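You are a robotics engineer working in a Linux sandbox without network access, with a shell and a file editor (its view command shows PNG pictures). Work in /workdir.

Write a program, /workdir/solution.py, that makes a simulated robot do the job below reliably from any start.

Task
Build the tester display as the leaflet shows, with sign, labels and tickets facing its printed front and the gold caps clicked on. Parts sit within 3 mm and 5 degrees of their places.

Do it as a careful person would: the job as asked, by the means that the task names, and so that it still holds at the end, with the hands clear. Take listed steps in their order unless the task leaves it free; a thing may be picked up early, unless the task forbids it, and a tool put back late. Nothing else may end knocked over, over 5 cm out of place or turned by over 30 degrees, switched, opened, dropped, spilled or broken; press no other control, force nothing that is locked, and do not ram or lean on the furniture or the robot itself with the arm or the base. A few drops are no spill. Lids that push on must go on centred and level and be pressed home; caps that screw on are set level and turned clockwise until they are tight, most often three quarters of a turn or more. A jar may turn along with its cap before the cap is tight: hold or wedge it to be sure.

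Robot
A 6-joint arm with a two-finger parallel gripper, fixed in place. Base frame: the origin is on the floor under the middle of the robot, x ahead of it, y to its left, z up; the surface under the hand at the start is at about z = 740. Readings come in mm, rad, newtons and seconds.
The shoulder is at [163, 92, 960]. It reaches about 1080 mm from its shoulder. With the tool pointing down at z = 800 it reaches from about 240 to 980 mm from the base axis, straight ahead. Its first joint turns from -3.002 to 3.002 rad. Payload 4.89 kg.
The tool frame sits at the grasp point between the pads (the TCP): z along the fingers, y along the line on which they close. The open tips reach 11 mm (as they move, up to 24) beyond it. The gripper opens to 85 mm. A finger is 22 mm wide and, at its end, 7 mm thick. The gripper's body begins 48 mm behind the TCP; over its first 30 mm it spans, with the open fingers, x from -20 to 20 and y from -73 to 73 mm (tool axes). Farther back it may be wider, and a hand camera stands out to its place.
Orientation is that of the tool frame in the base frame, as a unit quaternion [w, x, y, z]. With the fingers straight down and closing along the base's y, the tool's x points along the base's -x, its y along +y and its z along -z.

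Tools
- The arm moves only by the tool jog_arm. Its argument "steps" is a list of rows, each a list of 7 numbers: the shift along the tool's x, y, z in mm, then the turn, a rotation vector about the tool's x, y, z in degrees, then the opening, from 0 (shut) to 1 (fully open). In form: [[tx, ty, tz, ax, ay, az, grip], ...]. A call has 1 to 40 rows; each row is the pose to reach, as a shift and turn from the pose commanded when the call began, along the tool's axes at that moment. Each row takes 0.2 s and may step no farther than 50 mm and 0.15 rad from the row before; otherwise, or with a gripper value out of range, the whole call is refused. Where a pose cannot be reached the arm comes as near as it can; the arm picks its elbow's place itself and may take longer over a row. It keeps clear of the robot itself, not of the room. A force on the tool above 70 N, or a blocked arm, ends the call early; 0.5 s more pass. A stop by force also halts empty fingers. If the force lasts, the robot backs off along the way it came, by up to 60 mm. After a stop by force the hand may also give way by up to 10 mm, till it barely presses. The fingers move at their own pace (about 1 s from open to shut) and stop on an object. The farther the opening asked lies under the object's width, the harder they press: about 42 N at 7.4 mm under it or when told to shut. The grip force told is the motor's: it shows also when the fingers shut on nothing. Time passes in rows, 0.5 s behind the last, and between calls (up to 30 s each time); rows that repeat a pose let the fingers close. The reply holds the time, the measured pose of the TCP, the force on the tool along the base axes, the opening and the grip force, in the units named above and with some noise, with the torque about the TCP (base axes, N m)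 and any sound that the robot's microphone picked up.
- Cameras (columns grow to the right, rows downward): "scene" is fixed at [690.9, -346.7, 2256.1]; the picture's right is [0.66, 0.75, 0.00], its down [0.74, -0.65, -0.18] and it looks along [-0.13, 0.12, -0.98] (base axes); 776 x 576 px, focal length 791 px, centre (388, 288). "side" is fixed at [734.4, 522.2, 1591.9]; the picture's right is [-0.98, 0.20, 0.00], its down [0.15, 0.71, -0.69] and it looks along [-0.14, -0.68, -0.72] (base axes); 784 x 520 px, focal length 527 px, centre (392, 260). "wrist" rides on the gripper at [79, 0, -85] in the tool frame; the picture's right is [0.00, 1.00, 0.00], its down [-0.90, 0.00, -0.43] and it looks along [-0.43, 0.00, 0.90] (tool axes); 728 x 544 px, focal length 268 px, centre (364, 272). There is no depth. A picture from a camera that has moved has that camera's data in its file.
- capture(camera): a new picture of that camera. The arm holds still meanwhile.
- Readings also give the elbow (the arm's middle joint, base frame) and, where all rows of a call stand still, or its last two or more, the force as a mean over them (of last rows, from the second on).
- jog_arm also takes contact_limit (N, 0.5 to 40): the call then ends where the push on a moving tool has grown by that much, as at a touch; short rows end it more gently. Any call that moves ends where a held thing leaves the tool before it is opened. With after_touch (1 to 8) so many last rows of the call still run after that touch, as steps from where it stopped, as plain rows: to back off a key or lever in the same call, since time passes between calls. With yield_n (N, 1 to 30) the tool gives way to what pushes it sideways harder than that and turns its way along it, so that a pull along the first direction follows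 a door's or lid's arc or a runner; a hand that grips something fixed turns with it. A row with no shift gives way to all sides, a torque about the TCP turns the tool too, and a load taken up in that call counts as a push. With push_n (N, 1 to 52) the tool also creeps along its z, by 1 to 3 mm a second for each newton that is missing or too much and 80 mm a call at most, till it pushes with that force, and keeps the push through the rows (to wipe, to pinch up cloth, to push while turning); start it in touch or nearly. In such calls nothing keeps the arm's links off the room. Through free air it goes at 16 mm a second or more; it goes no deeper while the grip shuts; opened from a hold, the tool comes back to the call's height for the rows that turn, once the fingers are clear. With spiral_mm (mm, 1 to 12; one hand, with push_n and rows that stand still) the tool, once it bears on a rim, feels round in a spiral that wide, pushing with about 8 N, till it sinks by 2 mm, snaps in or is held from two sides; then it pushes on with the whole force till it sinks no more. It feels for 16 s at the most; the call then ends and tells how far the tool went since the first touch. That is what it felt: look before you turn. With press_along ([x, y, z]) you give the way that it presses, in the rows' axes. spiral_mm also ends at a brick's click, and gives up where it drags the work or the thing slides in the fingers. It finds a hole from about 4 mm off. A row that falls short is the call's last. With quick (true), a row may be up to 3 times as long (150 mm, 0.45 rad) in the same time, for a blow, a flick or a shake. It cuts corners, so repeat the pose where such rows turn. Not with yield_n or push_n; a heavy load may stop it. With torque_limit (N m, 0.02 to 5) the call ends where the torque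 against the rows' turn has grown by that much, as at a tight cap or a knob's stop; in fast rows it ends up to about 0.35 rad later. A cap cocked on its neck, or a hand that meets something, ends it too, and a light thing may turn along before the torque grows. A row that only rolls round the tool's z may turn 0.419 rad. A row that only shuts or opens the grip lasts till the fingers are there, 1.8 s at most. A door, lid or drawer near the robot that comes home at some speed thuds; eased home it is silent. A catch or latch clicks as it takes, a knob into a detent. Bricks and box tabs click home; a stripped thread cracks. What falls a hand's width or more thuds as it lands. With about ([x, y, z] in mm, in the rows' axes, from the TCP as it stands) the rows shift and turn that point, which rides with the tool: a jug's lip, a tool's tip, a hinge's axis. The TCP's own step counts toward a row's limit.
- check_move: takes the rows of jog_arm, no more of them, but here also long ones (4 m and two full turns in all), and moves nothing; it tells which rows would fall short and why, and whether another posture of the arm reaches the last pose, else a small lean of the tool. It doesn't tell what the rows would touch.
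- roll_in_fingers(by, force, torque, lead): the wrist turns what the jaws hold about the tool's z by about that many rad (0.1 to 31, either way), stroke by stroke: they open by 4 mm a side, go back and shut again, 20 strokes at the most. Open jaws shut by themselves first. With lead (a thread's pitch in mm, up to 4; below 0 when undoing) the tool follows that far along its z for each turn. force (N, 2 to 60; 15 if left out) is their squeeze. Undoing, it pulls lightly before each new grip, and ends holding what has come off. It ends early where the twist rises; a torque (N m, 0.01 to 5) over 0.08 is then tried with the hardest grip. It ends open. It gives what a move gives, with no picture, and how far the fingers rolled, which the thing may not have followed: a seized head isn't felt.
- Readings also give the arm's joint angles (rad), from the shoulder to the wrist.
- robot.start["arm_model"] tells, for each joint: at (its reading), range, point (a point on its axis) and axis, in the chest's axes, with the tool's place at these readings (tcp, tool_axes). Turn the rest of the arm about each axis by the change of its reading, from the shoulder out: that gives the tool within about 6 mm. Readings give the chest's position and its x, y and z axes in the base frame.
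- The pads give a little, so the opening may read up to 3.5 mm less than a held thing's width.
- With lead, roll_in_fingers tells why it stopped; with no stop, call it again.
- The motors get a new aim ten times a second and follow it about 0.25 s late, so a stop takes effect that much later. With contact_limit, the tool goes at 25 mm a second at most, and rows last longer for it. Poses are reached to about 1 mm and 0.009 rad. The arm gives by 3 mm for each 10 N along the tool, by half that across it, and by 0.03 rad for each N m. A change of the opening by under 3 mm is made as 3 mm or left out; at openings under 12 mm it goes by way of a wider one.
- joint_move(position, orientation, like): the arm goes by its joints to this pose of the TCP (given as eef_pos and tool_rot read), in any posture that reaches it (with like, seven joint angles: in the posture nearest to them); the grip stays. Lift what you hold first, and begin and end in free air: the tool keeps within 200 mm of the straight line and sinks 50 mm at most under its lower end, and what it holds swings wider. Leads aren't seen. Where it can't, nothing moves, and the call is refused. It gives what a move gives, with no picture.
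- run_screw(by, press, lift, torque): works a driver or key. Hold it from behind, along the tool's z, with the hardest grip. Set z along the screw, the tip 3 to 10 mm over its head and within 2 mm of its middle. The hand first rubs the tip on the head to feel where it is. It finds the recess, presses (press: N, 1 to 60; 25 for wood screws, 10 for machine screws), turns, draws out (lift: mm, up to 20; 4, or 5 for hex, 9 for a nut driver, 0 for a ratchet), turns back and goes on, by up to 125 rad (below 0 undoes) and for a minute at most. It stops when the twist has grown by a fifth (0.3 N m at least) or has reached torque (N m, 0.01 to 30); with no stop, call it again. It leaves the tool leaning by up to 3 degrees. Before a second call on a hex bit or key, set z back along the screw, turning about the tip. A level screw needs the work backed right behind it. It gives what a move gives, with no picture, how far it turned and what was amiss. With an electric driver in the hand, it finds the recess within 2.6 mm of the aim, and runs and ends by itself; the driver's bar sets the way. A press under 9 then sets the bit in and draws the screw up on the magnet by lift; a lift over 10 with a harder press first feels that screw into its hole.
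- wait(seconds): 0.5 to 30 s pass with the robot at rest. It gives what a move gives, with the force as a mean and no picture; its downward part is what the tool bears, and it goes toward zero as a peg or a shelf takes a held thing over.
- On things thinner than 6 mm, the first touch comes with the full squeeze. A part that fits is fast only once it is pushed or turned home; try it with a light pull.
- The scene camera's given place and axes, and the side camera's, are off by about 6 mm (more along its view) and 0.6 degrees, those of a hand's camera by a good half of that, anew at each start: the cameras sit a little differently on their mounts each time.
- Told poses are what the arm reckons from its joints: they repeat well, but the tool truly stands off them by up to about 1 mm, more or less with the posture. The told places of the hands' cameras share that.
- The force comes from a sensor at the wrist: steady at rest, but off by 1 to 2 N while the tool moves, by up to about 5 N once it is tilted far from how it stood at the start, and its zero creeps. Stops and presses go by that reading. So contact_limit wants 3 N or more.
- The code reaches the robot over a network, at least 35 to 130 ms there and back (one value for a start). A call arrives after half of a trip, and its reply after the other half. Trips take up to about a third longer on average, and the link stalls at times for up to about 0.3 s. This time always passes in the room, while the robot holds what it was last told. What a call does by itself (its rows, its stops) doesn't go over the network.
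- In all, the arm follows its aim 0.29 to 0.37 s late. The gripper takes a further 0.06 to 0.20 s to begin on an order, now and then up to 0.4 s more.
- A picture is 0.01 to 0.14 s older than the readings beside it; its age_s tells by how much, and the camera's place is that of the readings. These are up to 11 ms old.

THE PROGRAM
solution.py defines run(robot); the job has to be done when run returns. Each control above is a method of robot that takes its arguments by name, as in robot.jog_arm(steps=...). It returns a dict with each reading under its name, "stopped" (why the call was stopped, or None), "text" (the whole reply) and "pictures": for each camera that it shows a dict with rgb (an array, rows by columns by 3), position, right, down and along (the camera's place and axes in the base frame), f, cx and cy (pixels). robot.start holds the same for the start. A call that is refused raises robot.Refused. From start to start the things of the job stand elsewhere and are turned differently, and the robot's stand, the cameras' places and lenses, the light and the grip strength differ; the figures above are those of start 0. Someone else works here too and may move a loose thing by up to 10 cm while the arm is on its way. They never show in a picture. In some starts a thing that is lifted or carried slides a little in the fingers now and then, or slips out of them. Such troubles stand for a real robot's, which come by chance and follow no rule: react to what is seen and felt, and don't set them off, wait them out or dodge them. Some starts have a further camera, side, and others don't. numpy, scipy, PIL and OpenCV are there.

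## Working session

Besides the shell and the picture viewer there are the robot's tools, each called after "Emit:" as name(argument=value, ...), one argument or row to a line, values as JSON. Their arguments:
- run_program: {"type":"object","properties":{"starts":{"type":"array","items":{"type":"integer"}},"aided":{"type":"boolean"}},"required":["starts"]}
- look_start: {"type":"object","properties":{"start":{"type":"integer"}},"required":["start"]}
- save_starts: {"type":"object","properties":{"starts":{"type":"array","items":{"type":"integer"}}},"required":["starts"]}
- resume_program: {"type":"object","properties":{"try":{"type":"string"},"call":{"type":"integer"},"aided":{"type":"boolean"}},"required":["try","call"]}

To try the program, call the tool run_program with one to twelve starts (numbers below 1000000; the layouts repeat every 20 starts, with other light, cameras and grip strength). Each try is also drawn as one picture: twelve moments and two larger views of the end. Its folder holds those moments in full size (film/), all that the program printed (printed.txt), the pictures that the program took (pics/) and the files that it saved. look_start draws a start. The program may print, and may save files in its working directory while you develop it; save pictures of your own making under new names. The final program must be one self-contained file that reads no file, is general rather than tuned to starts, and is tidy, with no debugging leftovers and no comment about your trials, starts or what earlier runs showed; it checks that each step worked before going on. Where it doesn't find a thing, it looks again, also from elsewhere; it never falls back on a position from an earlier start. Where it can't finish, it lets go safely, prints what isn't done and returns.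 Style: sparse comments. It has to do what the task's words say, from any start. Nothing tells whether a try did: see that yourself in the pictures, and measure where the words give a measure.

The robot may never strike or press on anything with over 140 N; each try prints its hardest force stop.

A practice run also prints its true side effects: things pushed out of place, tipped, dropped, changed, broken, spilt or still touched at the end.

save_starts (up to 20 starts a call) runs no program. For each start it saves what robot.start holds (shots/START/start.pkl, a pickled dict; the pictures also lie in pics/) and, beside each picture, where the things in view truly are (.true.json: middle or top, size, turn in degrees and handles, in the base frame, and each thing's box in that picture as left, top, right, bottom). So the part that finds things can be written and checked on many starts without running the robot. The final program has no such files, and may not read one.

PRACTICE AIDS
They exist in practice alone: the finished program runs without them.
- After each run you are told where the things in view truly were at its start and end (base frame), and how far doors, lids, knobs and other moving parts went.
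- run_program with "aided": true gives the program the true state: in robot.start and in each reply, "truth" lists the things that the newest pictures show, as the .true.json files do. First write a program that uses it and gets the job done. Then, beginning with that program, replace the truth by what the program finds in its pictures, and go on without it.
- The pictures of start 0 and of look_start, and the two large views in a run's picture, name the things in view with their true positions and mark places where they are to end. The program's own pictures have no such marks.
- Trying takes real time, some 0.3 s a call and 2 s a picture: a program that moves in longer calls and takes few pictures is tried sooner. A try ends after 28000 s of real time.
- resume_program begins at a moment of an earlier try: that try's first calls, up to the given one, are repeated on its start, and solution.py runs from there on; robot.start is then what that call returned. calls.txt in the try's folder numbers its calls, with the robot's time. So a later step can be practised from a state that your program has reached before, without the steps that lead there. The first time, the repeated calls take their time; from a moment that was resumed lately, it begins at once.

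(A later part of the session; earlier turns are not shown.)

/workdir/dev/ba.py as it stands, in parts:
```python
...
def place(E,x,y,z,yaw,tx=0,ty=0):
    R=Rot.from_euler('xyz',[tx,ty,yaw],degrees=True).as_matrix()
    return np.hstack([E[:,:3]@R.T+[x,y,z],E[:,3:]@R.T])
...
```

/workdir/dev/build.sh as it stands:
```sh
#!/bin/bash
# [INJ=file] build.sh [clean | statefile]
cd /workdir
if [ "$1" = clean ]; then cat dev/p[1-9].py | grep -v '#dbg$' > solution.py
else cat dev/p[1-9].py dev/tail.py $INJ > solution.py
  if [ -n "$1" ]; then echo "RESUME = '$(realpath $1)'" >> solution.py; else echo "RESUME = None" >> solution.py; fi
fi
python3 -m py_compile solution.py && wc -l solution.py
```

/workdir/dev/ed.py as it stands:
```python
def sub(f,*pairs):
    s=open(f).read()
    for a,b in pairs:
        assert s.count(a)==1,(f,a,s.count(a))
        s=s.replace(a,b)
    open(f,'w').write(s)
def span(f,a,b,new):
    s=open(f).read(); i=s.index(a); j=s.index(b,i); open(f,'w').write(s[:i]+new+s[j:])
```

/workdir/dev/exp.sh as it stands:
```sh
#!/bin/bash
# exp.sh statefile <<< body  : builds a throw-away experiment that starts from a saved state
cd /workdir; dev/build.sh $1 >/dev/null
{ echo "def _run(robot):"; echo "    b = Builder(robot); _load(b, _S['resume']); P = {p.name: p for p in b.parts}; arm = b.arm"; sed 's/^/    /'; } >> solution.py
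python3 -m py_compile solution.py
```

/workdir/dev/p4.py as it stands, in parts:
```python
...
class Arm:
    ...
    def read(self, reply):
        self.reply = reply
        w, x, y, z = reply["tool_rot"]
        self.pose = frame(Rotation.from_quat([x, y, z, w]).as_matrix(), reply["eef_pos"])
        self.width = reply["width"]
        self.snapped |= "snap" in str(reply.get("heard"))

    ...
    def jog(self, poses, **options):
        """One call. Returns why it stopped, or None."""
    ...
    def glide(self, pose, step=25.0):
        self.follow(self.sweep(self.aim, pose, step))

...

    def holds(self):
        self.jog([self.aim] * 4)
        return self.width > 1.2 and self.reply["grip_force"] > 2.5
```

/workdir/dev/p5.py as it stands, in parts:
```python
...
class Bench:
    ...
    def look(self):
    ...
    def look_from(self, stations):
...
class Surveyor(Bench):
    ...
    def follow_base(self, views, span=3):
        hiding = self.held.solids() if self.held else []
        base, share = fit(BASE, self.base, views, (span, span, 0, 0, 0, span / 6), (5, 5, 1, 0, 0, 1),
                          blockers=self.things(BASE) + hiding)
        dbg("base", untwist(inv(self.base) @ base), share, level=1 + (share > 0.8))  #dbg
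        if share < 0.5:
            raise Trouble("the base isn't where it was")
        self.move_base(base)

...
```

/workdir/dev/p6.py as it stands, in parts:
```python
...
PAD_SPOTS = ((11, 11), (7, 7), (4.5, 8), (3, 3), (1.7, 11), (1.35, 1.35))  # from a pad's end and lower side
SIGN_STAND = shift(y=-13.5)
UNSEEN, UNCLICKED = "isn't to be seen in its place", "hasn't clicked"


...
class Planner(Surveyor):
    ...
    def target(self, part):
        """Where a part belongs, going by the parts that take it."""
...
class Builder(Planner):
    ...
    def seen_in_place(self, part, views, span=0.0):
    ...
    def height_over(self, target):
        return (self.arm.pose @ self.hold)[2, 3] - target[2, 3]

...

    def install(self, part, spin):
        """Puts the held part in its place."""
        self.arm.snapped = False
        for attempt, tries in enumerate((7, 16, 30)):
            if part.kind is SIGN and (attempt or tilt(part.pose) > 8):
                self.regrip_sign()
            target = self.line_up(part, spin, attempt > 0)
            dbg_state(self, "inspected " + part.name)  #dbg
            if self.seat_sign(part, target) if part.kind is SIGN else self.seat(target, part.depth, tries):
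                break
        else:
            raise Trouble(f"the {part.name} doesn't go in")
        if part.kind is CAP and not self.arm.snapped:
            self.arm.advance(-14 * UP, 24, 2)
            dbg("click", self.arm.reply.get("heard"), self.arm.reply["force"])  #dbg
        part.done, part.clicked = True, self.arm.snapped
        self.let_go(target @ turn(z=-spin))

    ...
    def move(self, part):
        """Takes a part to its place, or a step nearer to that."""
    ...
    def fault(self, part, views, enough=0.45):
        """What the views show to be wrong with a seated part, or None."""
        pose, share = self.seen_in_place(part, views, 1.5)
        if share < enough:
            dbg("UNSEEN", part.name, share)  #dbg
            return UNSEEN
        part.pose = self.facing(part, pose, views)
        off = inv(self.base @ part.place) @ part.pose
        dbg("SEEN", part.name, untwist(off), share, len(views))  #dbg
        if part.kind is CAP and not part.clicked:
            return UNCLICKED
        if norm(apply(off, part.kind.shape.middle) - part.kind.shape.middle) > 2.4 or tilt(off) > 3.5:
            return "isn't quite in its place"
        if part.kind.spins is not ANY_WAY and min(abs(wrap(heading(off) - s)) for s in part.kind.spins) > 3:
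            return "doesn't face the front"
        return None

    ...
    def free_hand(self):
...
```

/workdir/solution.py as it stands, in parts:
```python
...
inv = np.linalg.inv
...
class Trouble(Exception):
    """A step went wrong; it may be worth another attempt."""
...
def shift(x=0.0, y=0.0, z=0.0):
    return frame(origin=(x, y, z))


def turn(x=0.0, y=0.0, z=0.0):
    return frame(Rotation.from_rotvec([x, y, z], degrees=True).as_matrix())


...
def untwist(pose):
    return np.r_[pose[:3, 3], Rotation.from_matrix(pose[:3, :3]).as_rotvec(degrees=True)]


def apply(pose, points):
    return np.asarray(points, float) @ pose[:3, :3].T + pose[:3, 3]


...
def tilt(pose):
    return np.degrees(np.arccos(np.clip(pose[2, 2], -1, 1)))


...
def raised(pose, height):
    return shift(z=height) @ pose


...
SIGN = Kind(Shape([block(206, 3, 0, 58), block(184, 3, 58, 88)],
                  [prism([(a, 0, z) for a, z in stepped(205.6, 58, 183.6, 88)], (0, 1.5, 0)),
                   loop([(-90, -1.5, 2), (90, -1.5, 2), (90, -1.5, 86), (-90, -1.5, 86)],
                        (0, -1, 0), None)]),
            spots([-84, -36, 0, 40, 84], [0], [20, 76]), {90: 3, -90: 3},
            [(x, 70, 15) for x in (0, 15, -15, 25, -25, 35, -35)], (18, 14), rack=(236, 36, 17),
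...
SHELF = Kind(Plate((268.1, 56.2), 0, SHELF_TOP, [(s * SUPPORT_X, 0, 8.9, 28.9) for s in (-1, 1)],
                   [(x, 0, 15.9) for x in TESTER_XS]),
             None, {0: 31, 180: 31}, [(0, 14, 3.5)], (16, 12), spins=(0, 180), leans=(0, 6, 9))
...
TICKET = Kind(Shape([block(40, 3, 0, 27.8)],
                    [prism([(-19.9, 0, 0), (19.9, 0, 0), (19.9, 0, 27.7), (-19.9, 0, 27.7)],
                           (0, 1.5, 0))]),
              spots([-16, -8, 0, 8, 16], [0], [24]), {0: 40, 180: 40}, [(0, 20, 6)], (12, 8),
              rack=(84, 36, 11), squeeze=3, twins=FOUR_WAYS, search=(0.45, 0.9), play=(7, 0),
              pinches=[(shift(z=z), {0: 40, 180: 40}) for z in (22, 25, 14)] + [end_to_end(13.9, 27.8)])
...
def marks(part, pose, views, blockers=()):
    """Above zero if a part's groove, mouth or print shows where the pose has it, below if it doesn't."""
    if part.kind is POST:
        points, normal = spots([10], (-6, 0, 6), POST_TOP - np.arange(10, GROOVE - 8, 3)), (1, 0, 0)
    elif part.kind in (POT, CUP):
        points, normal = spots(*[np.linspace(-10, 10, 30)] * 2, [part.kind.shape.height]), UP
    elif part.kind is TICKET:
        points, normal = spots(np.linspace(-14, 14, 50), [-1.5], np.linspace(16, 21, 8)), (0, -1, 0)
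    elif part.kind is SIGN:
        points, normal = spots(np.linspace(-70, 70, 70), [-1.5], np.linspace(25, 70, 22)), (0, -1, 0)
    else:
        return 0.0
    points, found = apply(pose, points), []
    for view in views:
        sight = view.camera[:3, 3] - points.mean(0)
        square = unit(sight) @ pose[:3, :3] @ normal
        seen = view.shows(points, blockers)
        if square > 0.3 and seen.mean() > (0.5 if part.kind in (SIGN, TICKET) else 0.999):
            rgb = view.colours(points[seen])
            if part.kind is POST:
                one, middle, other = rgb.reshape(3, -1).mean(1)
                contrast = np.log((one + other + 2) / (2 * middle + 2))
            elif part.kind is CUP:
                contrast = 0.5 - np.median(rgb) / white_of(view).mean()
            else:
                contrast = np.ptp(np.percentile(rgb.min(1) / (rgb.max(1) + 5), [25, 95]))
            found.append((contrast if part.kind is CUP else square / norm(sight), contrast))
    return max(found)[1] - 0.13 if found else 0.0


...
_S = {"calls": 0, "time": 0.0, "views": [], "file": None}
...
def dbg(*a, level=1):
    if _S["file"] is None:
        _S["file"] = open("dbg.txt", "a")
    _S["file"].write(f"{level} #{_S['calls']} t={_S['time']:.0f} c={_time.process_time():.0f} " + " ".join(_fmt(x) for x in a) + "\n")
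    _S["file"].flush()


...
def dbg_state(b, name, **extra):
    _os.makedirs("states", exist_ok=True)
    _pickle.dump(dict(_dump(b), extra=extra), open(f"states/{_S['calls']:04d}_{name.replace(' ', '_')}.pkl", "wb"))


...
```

```bash
cd /workdir; mkdir -p dev/old7 && cp dev/p[1-6].py dev/old7/; python3 - <<'E'
exec(open('/workdir/dev/ed.py').read())
sub('dev/p6.py',
('''    def install(self, part, spin):
        """Puts the held part in its place."""
        self.arm.snapped = False
''','''    def lean_ticket(self, target, free):
        """Rests the seated ticket lightly on its slot's back rim; upright, it could tip as far as the slot lets it."""
        arm, back = self.arm, target[:3, 1]
        pivot = raised(target, self.height_over(target) + 0.4) @ shift(z=4)
        arm.glide(pivot @ turn(x=-TICKET_LEAN) @ shift(z=-4) @ inv(self.hold))
        step = 0.0
        for _ in range(12):
            push = (free - arm.force_at(shift(*step * back) @ arm.aim)) @ back
            dbg("lean", step, push, untwist(inv(target) @ arm.pose @ self.hold))  #dbg
            if 0.7 < push < 2.5:
                break
            step = np.clip((1.6 - push) / 8, -0.3, 0.25)

    def install(self, part, spin):
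        """Puts the held part in its place."""
        self.arm.snapped = False
'''),
('''            dbg_state(self, "inspected " + part.name)  #dbg
''','''            dbg_state(self, "inspected " + part.name)  #dbg
            free = self.arm.force_at(self.arm.aim) if part.kind is TICKET else None
'''),
('''        part.done, part.clicked = True, self.arm.snapped
''','''        if part.kind is TICKET:
            self.lean_ticket(target, free)
        part.done, part.clicked = True, self.arm.snapped
'''),
('''SIGN_STAND = shift(y=-13.5)
''','''SIGN_STAND = shift(y=-13.5)
TICKET_LEAN = 2.5
'''),
('''or tilt(off) > 3.5:''','''or tilt(off) > 4:'''))
sub('dev/p4.py',
('''    def holds(self):
''','''    def force_at(self, pose):
        """The mean force while the tool rests in a pose close by."""
        self.jog([pose] * 4)
        return np.array(self.reply["force"])

    def holds(self):
'''))
sub('dev/p5.py',
('''        if share < 0.5:
            raise Trouble("the base isn't where it was")
''','''        covered = any(part.pose is None for part in self.parts if part.kind in (SIGN, SHELF))
        if share < (0.33 if covered else 0.5):
            raise Trouble("the base isn't where it was")
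'''))
E
cat > /tmp/body.py <<'E'
tickets = [p for p in b.parts if p.kind is TICKET]
def report(tag):
    views = b.look_from([(apply(b.base, (x, -78, 10)), 150, yaw, 30) for x, yaw in ((-64, -60), (0, 60))])
    b.follow_base(views)
    T = {t["name"].split()[0]: t for t in _S["truth"] if "ticket" in t["name"]}
    for p in tickets:
        p.pose, share = b.seen_in_place(p, views, 1.5)
        t = T.get(p.colour)
        dbg("RESULT", tag, p.colour, "true", t and t["tilt"], "seen", untwist(inv(b.base @ p.place) @ p.pose), share)
for lean in (2.5, 2.5, 1.8, 1.8, 1.0, 2.5):
    globals()["TICKET_LEAN"] = lean
    for p in tickets:
        p.done = False
        try:
            b.move(p)
            dbg("GLANCE", p.colour, untwist(inv(b.base @ p.place) @ b.seen_in_place(p, [b.look()], 1.5)[0]))
        except Trouble as t:
            dbg("TROUBLE", t); b.free_hand(); return
    robot.wait(seconds=30)
    report(lean)
E
dev/exp.sh runs/023_start228/states/0417_before_green_ticket.pkl < /tmp/body.py; grep -c "" solution.py; grep -m3 -n "mean" runs/023_start228/texts.txt | cut -c1-400
```

```text
2586
185:mean force: [-0.41, -0.48, 0.05]
198:mean force: [-0.41, -0.47, 0.03]
271:mean force: [-1.18, -0.88, -0.79]
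```

```bash
cd /workdir; sed -n 174,200p runs/023_start228/texts.txt | cut -c1-200; grep -n "mean" dev/*.py | grep -i force | head
```

```text
width: 85.1
grip_force: 0.0
joint angles: [-0.456, 0.588, 0.0, 1.548, 2.367, 1.695, -2.649]
elbow: [275.0, -96.9, 1314.0]
joints allow a turn about the tool's z of: [5.585, -0.349]
chest position: [0.1, -0.1, 959.9]
chest axes: [[1.0, 0.0, 0.0], [0.0, 1.0, 0.0], [0.0, 0.0, 1.0]]
#31 time: 101.0
eef_pos: [751.5, -222.2, 892.1]
tool_rot: [0.059, 0.879, -0.459, 0.115]
force: [-0.6, -0.4, 0.2]
mean force: [-0.41, -0.48, 0.05]
moment: [0.07, -0.09, 0.03]
width: 85.1
grip_force: 0.0
joint angles: [-0.456, 0.588, 0.0, 1.548, 2.367, 1.695, -2.649]
elbow: [275.0, -96.9, 1314.0]
joints allow a turn about the tool's z of: [5.585, -0.349]
chest position: [0.1, -0.1, 959.9]
chest axes: [[1.0, 0.0, 0.0], [0.0, 1.0, 0.0], [0.0, 0.0, 1.0]]
#32 time: 102.8
eef_pos: [751.5, -222.1, 892.1]
tool_rot: [0.059, 0.879, -0.459, 0.115]
force: [-0.5, -0.3, 0.1]
mean force: [-0.41, -0.47, 0.03]
moment: [0.04, -0.06, 0.03]
width: 34.0
dev/p4.py:177:        """The mean force while the tool rests in a pose close by."""
```

```bash
cd /workdir; python3 - <<'E'
exec(open('/workdir/dev/ed.py').read())
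sub('dev/p4.py',('''        return np.array(self.reply["force"])

    def holds''','''        return np.array(self.reply.get("mean force", self.reply["force"]))

    def holds'''))
E
echo 'dbg("KEYS", list(arm.reply))' > /tmp/b2.py; sed -i '1i arm.force_at(arm.aim); dbg("KEYS", list(arm.reply))' /tmp/body.py; dev/exp.sh runs/023_start228/states/0417_before_green_ticket.pkl < /tmp/body.py
```

```text
(no output)
```

Emit:
resume_program(
  try="023_start228",
  call=417,
  aided=true,
)

```text
start 228: the program ran to its end; ended at 1720 s after 629 calls; force stops 0; side effects: none; picture: runs/025_start228/film.png
truly, at the start (base frame, mm): shelf support middle [963.0, 107.0, 796.0], turned -135.0 degrees; grooved post middle [1030.0, 40.0, 862.0], turned -135.0 degrees; shelf support middle [921.0, 65.0, 796.0], turned -135.0 degrees; grooved post middle [988.0, -2.0, 862.0], turned -135.0 degrees; display shelf middle [661.0, -190.0, 758.0], turned -144.0 degrees; header sign middle [1049.0, -114.0, 797.0], turned -135.0 degrees; pink tester middle [595.0, -557.0, 793.0], turned -127.0 degrees; teal tester middle [687.0, -465.0, 793.0], turned -147.0 degrees; orange tester middle [534.0, -602.0, 793.0], turned -154.0 degrees; purple tester middle [641.0, -511.0, 793.0], turned -141.0 degrees; green cream pot middle [470.0, -424.0, 767.0], turned -124.0 degrees; green name ticket middle [443.0, -363.0, 767.0], turned -135.0 degrees; blue cream pot middle [410.0, -478.0, 767.0], turned -104.0 degrees; blue name ticket middle [390.0, -416.0, 767.0], turned -135.0 degrees; brown cream pot middle [579.0, -421.0, 767.0], turned -33.0 degrees; brown name ticket middle [496.0, -310.0, 767.0], turned -135.0 degrees
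truly, at the end (base frame, mm): shelf support middle [892.0, -213.0, 800.0], turned -135.0 degrees; grooved post middle [768.0, -408.0, 866.0], turned 45.0 degrees; shelf support middle [725.0, -380.0, 800.0], turned -135.0 degrees; grooved post middle [920.0, -256.0, 866.0], turned -135.0 degrees; display shelf middle [809.0, -297.0, 832.0], turned -135.0 degrees; header sign middle [844.0, -332.0, 951.0], turned -135.0 degrees; pink tester middle [866.0, -240.0, 873.0], turned -135.0 degrees; teal tester middle [828.0, -278.0, 873.0], turned -136.0 degrees; orange tester middle [790.0, -316.0, 873.0], turned -135.0 degrees; purple tester middle [751.0, -354.0, 873.0], turned -135.0 degrees; green cream pot middle [832.0, -184.0, 785.0], turned -136.0 degrees; green name ticket middle [807.0, -159.0, 781.0], turned -135.0 degrees; blue cream pot middle [787.0, -231.0, 785.0], turned -135.0 degrees; blue name ticket middle [762.0, -204.0, 781.0], turned -135.0 degrees; brown cream pot middle [742.0, -275.0, 785.0], turned -135.0 degrees; brown name ticket middle [716.0, -250.0, 781.0], turned -135.0 degrees
```

```bash
cd /workdir; grep -E "KEYS|RESULT|TROUBLE" runs/025_start228/dbg.txt | cut -c1-200| head -30;  grep -E " lean |GLANCE" runs/025_start228/dbg.txt | cut -d' ' -f2,5- | cut -c1-100| head -70
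```

```text
1 #418 t=711 c=0 KEYS [stopped text time eef_pos tool_rot force mean force moment width grip_force joint angles elbow joints allow a turn about the tool's z of chest position chest axes truth pictures
1 #518 t=884 c=3 RESULT 2.50 green true 3 seen [ 0.28 -0.08 -0.24 -3.56 -0.19  0.01] 0.85
1 #518 t=884 c=3 RESULT 2.50 blue true 3 seen [ 0.46 -0.06 -0.15 -2.73  0.05  0.1 ] 0.92
1 #518 t=884 c=3 RESULT 2.50 brown true 3 seen [ 0.11 -0.11  0.02 -2.61  0.15 -0.37] 0.88
1 #631 t=1059 c=5 RESULT 2.50 green true 3 seen [ 0.57 -0.02 -0.55 -3.32 -0.14 -0.12] 0.90
1 #631 t=1059 c=5 RESULT 2.50 blue true 3 seen [ 0.61 -0.01 -0.48 -2.62 -0.05 -0.07] 0.97
1 #631 t=1059 c=5 RESULT 2.50 brown true 3 seen [ 0.18 -0.03 -0.26 -2.41  0.06  0.07] 0.94
1 #743 t=1233 c=7 RESULT 1.80 green true 3 seen [ 0.39  0.33 -0.41  3.2  -0.16  0.12] 0.88
1 #743 t=1233 c=8 RESULT 1.80 blue true 3 seen [-0.09 -0.03 -0.45 -2.77  0.07 -0.13] 0.94
1 #743 t=1233 c=8 RESULT 1.80 brown true 2 seen [ 0.65 -0.07 -0.22 -2.    0.1   0.4 ] 0.91
1 #846 t=1397 c=10 RESULT 1.80 green true 2 seen [-0.28  0.01 -0.29 -2.59 -0.22 -0.09] 0.89
1 #846 t=1397 c=10 RESULT 1.80 blue true 0 seen [ 0.24  0.11 -0.23  0.4   0.    0.32] 0.92
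1 #846 t=1397 c=10 RESULT 1.80 brown true 3 seen [-0.09 -0.11 -0.07 -2.94  0.13 -0.09] 0.90
1 #942 t=1554 c=13 RESULT 1.00 green true 0 seen [-0.23  0.13 -0.64 -0.52 -0.05  0.05] 0.87
1 #942 t=1554 c=13 RESULT 1.00 blue true 3 seen [ 0.48 -0.02 -0.45 -3.   -0.03 -0.14] 0.96
1 #942 t=1554 c=13 RESULT 1.00 brown true 6 seen [ 1.07  0.52 -0.2   6.15  0.02  0.07] 0.85
1 #1046 t=1720 c=15 RESULT 2.50 green true 3 seen [-0.38 -0.04 -0.37 -3.09 -0.14 -0.15] 0.87
1 #1046 t=1720 c=15 RESULT 2.50 blue true 3 seen [-0.25 -0.05 -0.22 -2.74  0.1  -0.44] 0.96
1 #1046 t=1720 c=16 RESULT 2.50 brown true 3 seen [ 0.71 -0.07 -0.06 -2.18  0.13  0.26] 0.93
#442 lean 0.00 -0.19 [ 0.5  -0.21  0.1  -2.72 -0.08 -0.02]
#443 lean 0.22 -0.09 [ 0.5  -0.21  0.1  -2.72 -0.08 -0.02]
#444 lean 0.21 -0.05 [ 0.5  -0.21  0.1  -2.72 -0.08 -0.02]
#445 lean 0.21 -0.02 [ 0.57 -0.28  0.1  -2.72 -0.08 -0.02]
#446 lean 0.20 2.22 [ 0.18  0.3   0.01 -2.91  0.08 -0.02]
#449 GLANCE green [ 0.38 -0.31 -0.1  -4.69  0.05 -0.17]
#471 lean 0.00 -2.37 [ 0.21  0.28  0.1  -2.31  0.25  0.02]
#472 lean 0.25 -0.62 [ 0.24  0.25 -0.1  -2.46  0.31  0.13]
#473 lean 0.25 -0.15 [ 0.17  0.32  0.   -2.46  0.31  0.13]
#474 lean 0.22 -0.16 [ 0.17  0.32  0.   -2.46  0.31  0.13]
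#475 lean 0.22 -0.14 [ 0.17  0.32  0.   -2.46  0.31  0.13]
#476 lean 0.22 -0.17 [ 0.17  0.32  0.   -2.46  0.31  0.13]
#477 lean 0.22 2.56 [ 0.16  0.59  0.01 -2.72  0.33  0.02]
#478 lean -0.12 2.75 [ 0.16  0.59 -0.09 -2.72  0.33  0.02]
#479 lean -0.14 0.77 [ 0.27  0.61 -0.1  -2.57  0.26  0.02]
#482 GLANCE blue [ 0.27 -0.29 -0.52 -4.44  0.05 -0.07]
#507 lean 0.00 -1.10 [ 0.12  0.21  0.42 -2.38 -0.15 -0.34]
#508 lean 0.25 -0.56 [ 0.12  0.21 -0.78 -2.38 -0.15 -0.34]
#509 lean 0.25 -0.56 [ 0.12  0.21 -0.78 -2.38 -0.15 -0.34]
#510 lean 0.25 1.67 [-0.07  0.39 -0.78 -2.53 -0.09 -0.34]
#513 GLANCE brown [-0.2  -0.24 -0.6  -3.62  0.   -0.26]
#550 lean 0.00 -3.27 [ 0.46  0.33 -0.46 -2.27  0.25 -0.14]
#551 lean 0.25 -3.25 [ 0.53  0.26 -0.46 -2.27  0.25 -0.14]
#552 lean 0.25 -1.04 [ 0.56  0.34 -0.45 -2.37  0.2  -0.14]
#553 lean 0.25 -0.72 [ 0.49  0.31 -0.45 -2.42  0.31 -0.14]
#554 lean 0.25 -0.68 [ 0.49  0.31 -0.45 -2.42  0.31 -0.14]
#555 lean 0.25 -0.63 [ 0.45  0.21 -0.45 -2.57  0.37 -0.14]
#556 lean 0.25 -0.67 [ 0.49  0.31 -0.45 -2.42  0.31 -0.14]
#557 lean 0.25 1.46 [ 0.47  0.71 -0.45 -2.67  0.33 -0.14]
#560 GLANCE green [ 0.63 -0.31 -0.28 -4.74  0.07  0.09]
#585 lean 0.00 -2.47 [ 0.06  0.36 -0.25 -2.32  0.35 -0.24]
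#586 lean 0.25 -0.90 [ 0.02  0.36 -0.24 -2.43  0.3  -0.24]
#587 lean 0.25 -0.18 [ 0.02  0.36 -0.24 -2.43  0.3  -0.24]
#588 lean 0.22 -0.16 [ 0.02  0.36 -0.24 -2.43  0.3  -0.24]
#589 lean 0.22 -0.20 [ 0.02  0.36 -0.24 -2.43  0.3  -0.24]
#590 lean 0.22 0.74 [-0.06  0.86 -0.24 -2.43  0.3  -0.24]
#593 GLANCE blue [-0.26 -0.29 -0.54 -4.51  0.04 -0.15]
#615 lean 0.00 -2.49 [-0.23  0.42  0.16 -2.14 -0.06 -0.14]
#616 lean 0.25 -0.52 [-0.27  0.42  0.07 -2.24 -0.11 -0.03]
#617 lean 0.25 -0.14 [-0.34  0.39  0.07 -2.29 -0.   -0.03]
#618 lean 0.22 -0.06 [-0.34  0.39  0.17 -2.29 -0.   -0.03]
#619 lean 0.21 -0.04 [-0.34  0.39  0.17 -2.29 -0.   -0.03]
#620 lean 0.20 -0.09 [-0.34  0.39  0.17 -2.29 -0.   -0.03]
#621 lean 0.21 2.58 [-0.38  0.82  0.17 -2.39 -0.05 -0.14]
#622 lean -0.12 3.20 [-0.38  0.82  0.17 -2.39 -0.05 -0.14]
#623 lean -0.20 1.48 [-0.31  0.75  0.17 -2.39 -0.05 -0.03]
#626 GLANCE brown [-0.28 -0.26 -0.3  -4.2  -0.09 -0.17]
#664 lean 0.00 0.26 [ 0.31  0.62 -0.95 -1.39 -0.1   0.11]
#665 lean 0.17 0.30 [ 0.31  0.62 -0.95 -1.39 -0.1   0.11]
#666 lean 0.16 0.33 [ 0.31  0.62 -0.95 -1.39 -0.1   0.11]
#667 lean 0.16 0.37 [ 0.31  0.62 -0.95 -1.39 -0.1   0.11]
#668 lean 0.15 0.40 [ 0.27  0.53 -0.95 -1.54 -0.04  0.01]
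#669 lean 0.15 0.43 [ 0.27  0.53 -0.95 -1.54 -0.04  0.01]
#670 lean 0.15 3.20 [ 0.33  0.57 -0.85 -1.8  -0.02  0.01]
#671 lean -0.20 1.36 [ 0.37  0.67 -0.85 -1.65 -0.08  0.11]
#674 GLANCE green [-0.07  0.16 -0.27  2.42  0.03  0.01]
#702 lean 0.00 -1.69 [-0.32 -0.18 -0.31 -1.89 -0.   -0.02]
#703 lean 0.25 -1.57 [-0.4  -0.11 -0.21 -1.89 -0.   -0.02]
#704 lean 0.25 -1.54 [-0.32 -0.18 -0.21 -1.89 -0.   -0.02]
#705 lean 0.25 -0.77 [-0.37 -0.18 -0.31 -2.   -0.05 -0.02]
#706 lean 0.25 1.10 [-0.41  0.3  -0.31 -2.15  0.02 -0.02]
#709 GLANCE blue [-0.55 -0.25 -0.41 -4.13 -0.08 -0.1 ]
#728 lean 0.00 -1.23 [-0.05  0.51 -0.01 -1.71  0.12 -0.12]
#729 lean 0.25 -1.08 [-0.05  0.51 -0.01 -1.71  0.12 -0.12]
#730 lean 0.25 -1.05 [-0.05  0.51 -0.01 -1.71  0.12 -0.12]
#731 lean 0.25 -0.64 [-0.05  0.51 -0.01 -1.71  0.12 -0.01]
#732 lean 0.25 0.34 [-0.02  0.45 -0.01 -1.82  0.08 -0.01]
#733 lean 0.16 0.43 [-0.02  0.45 -0.01 -1.82  0.08 -0.01]
#734 lean 0.15 3.04 [-0.13  0.71 -0.01 -1.97  0.14 -0.12]
#735 lean -0.18 1.46 [-0.02  0.73 -0.01 -1.82  0.08 -0.01]
```

```bash
cd /workdir; dev/build.sh
```

```text
2564 solution.py
```

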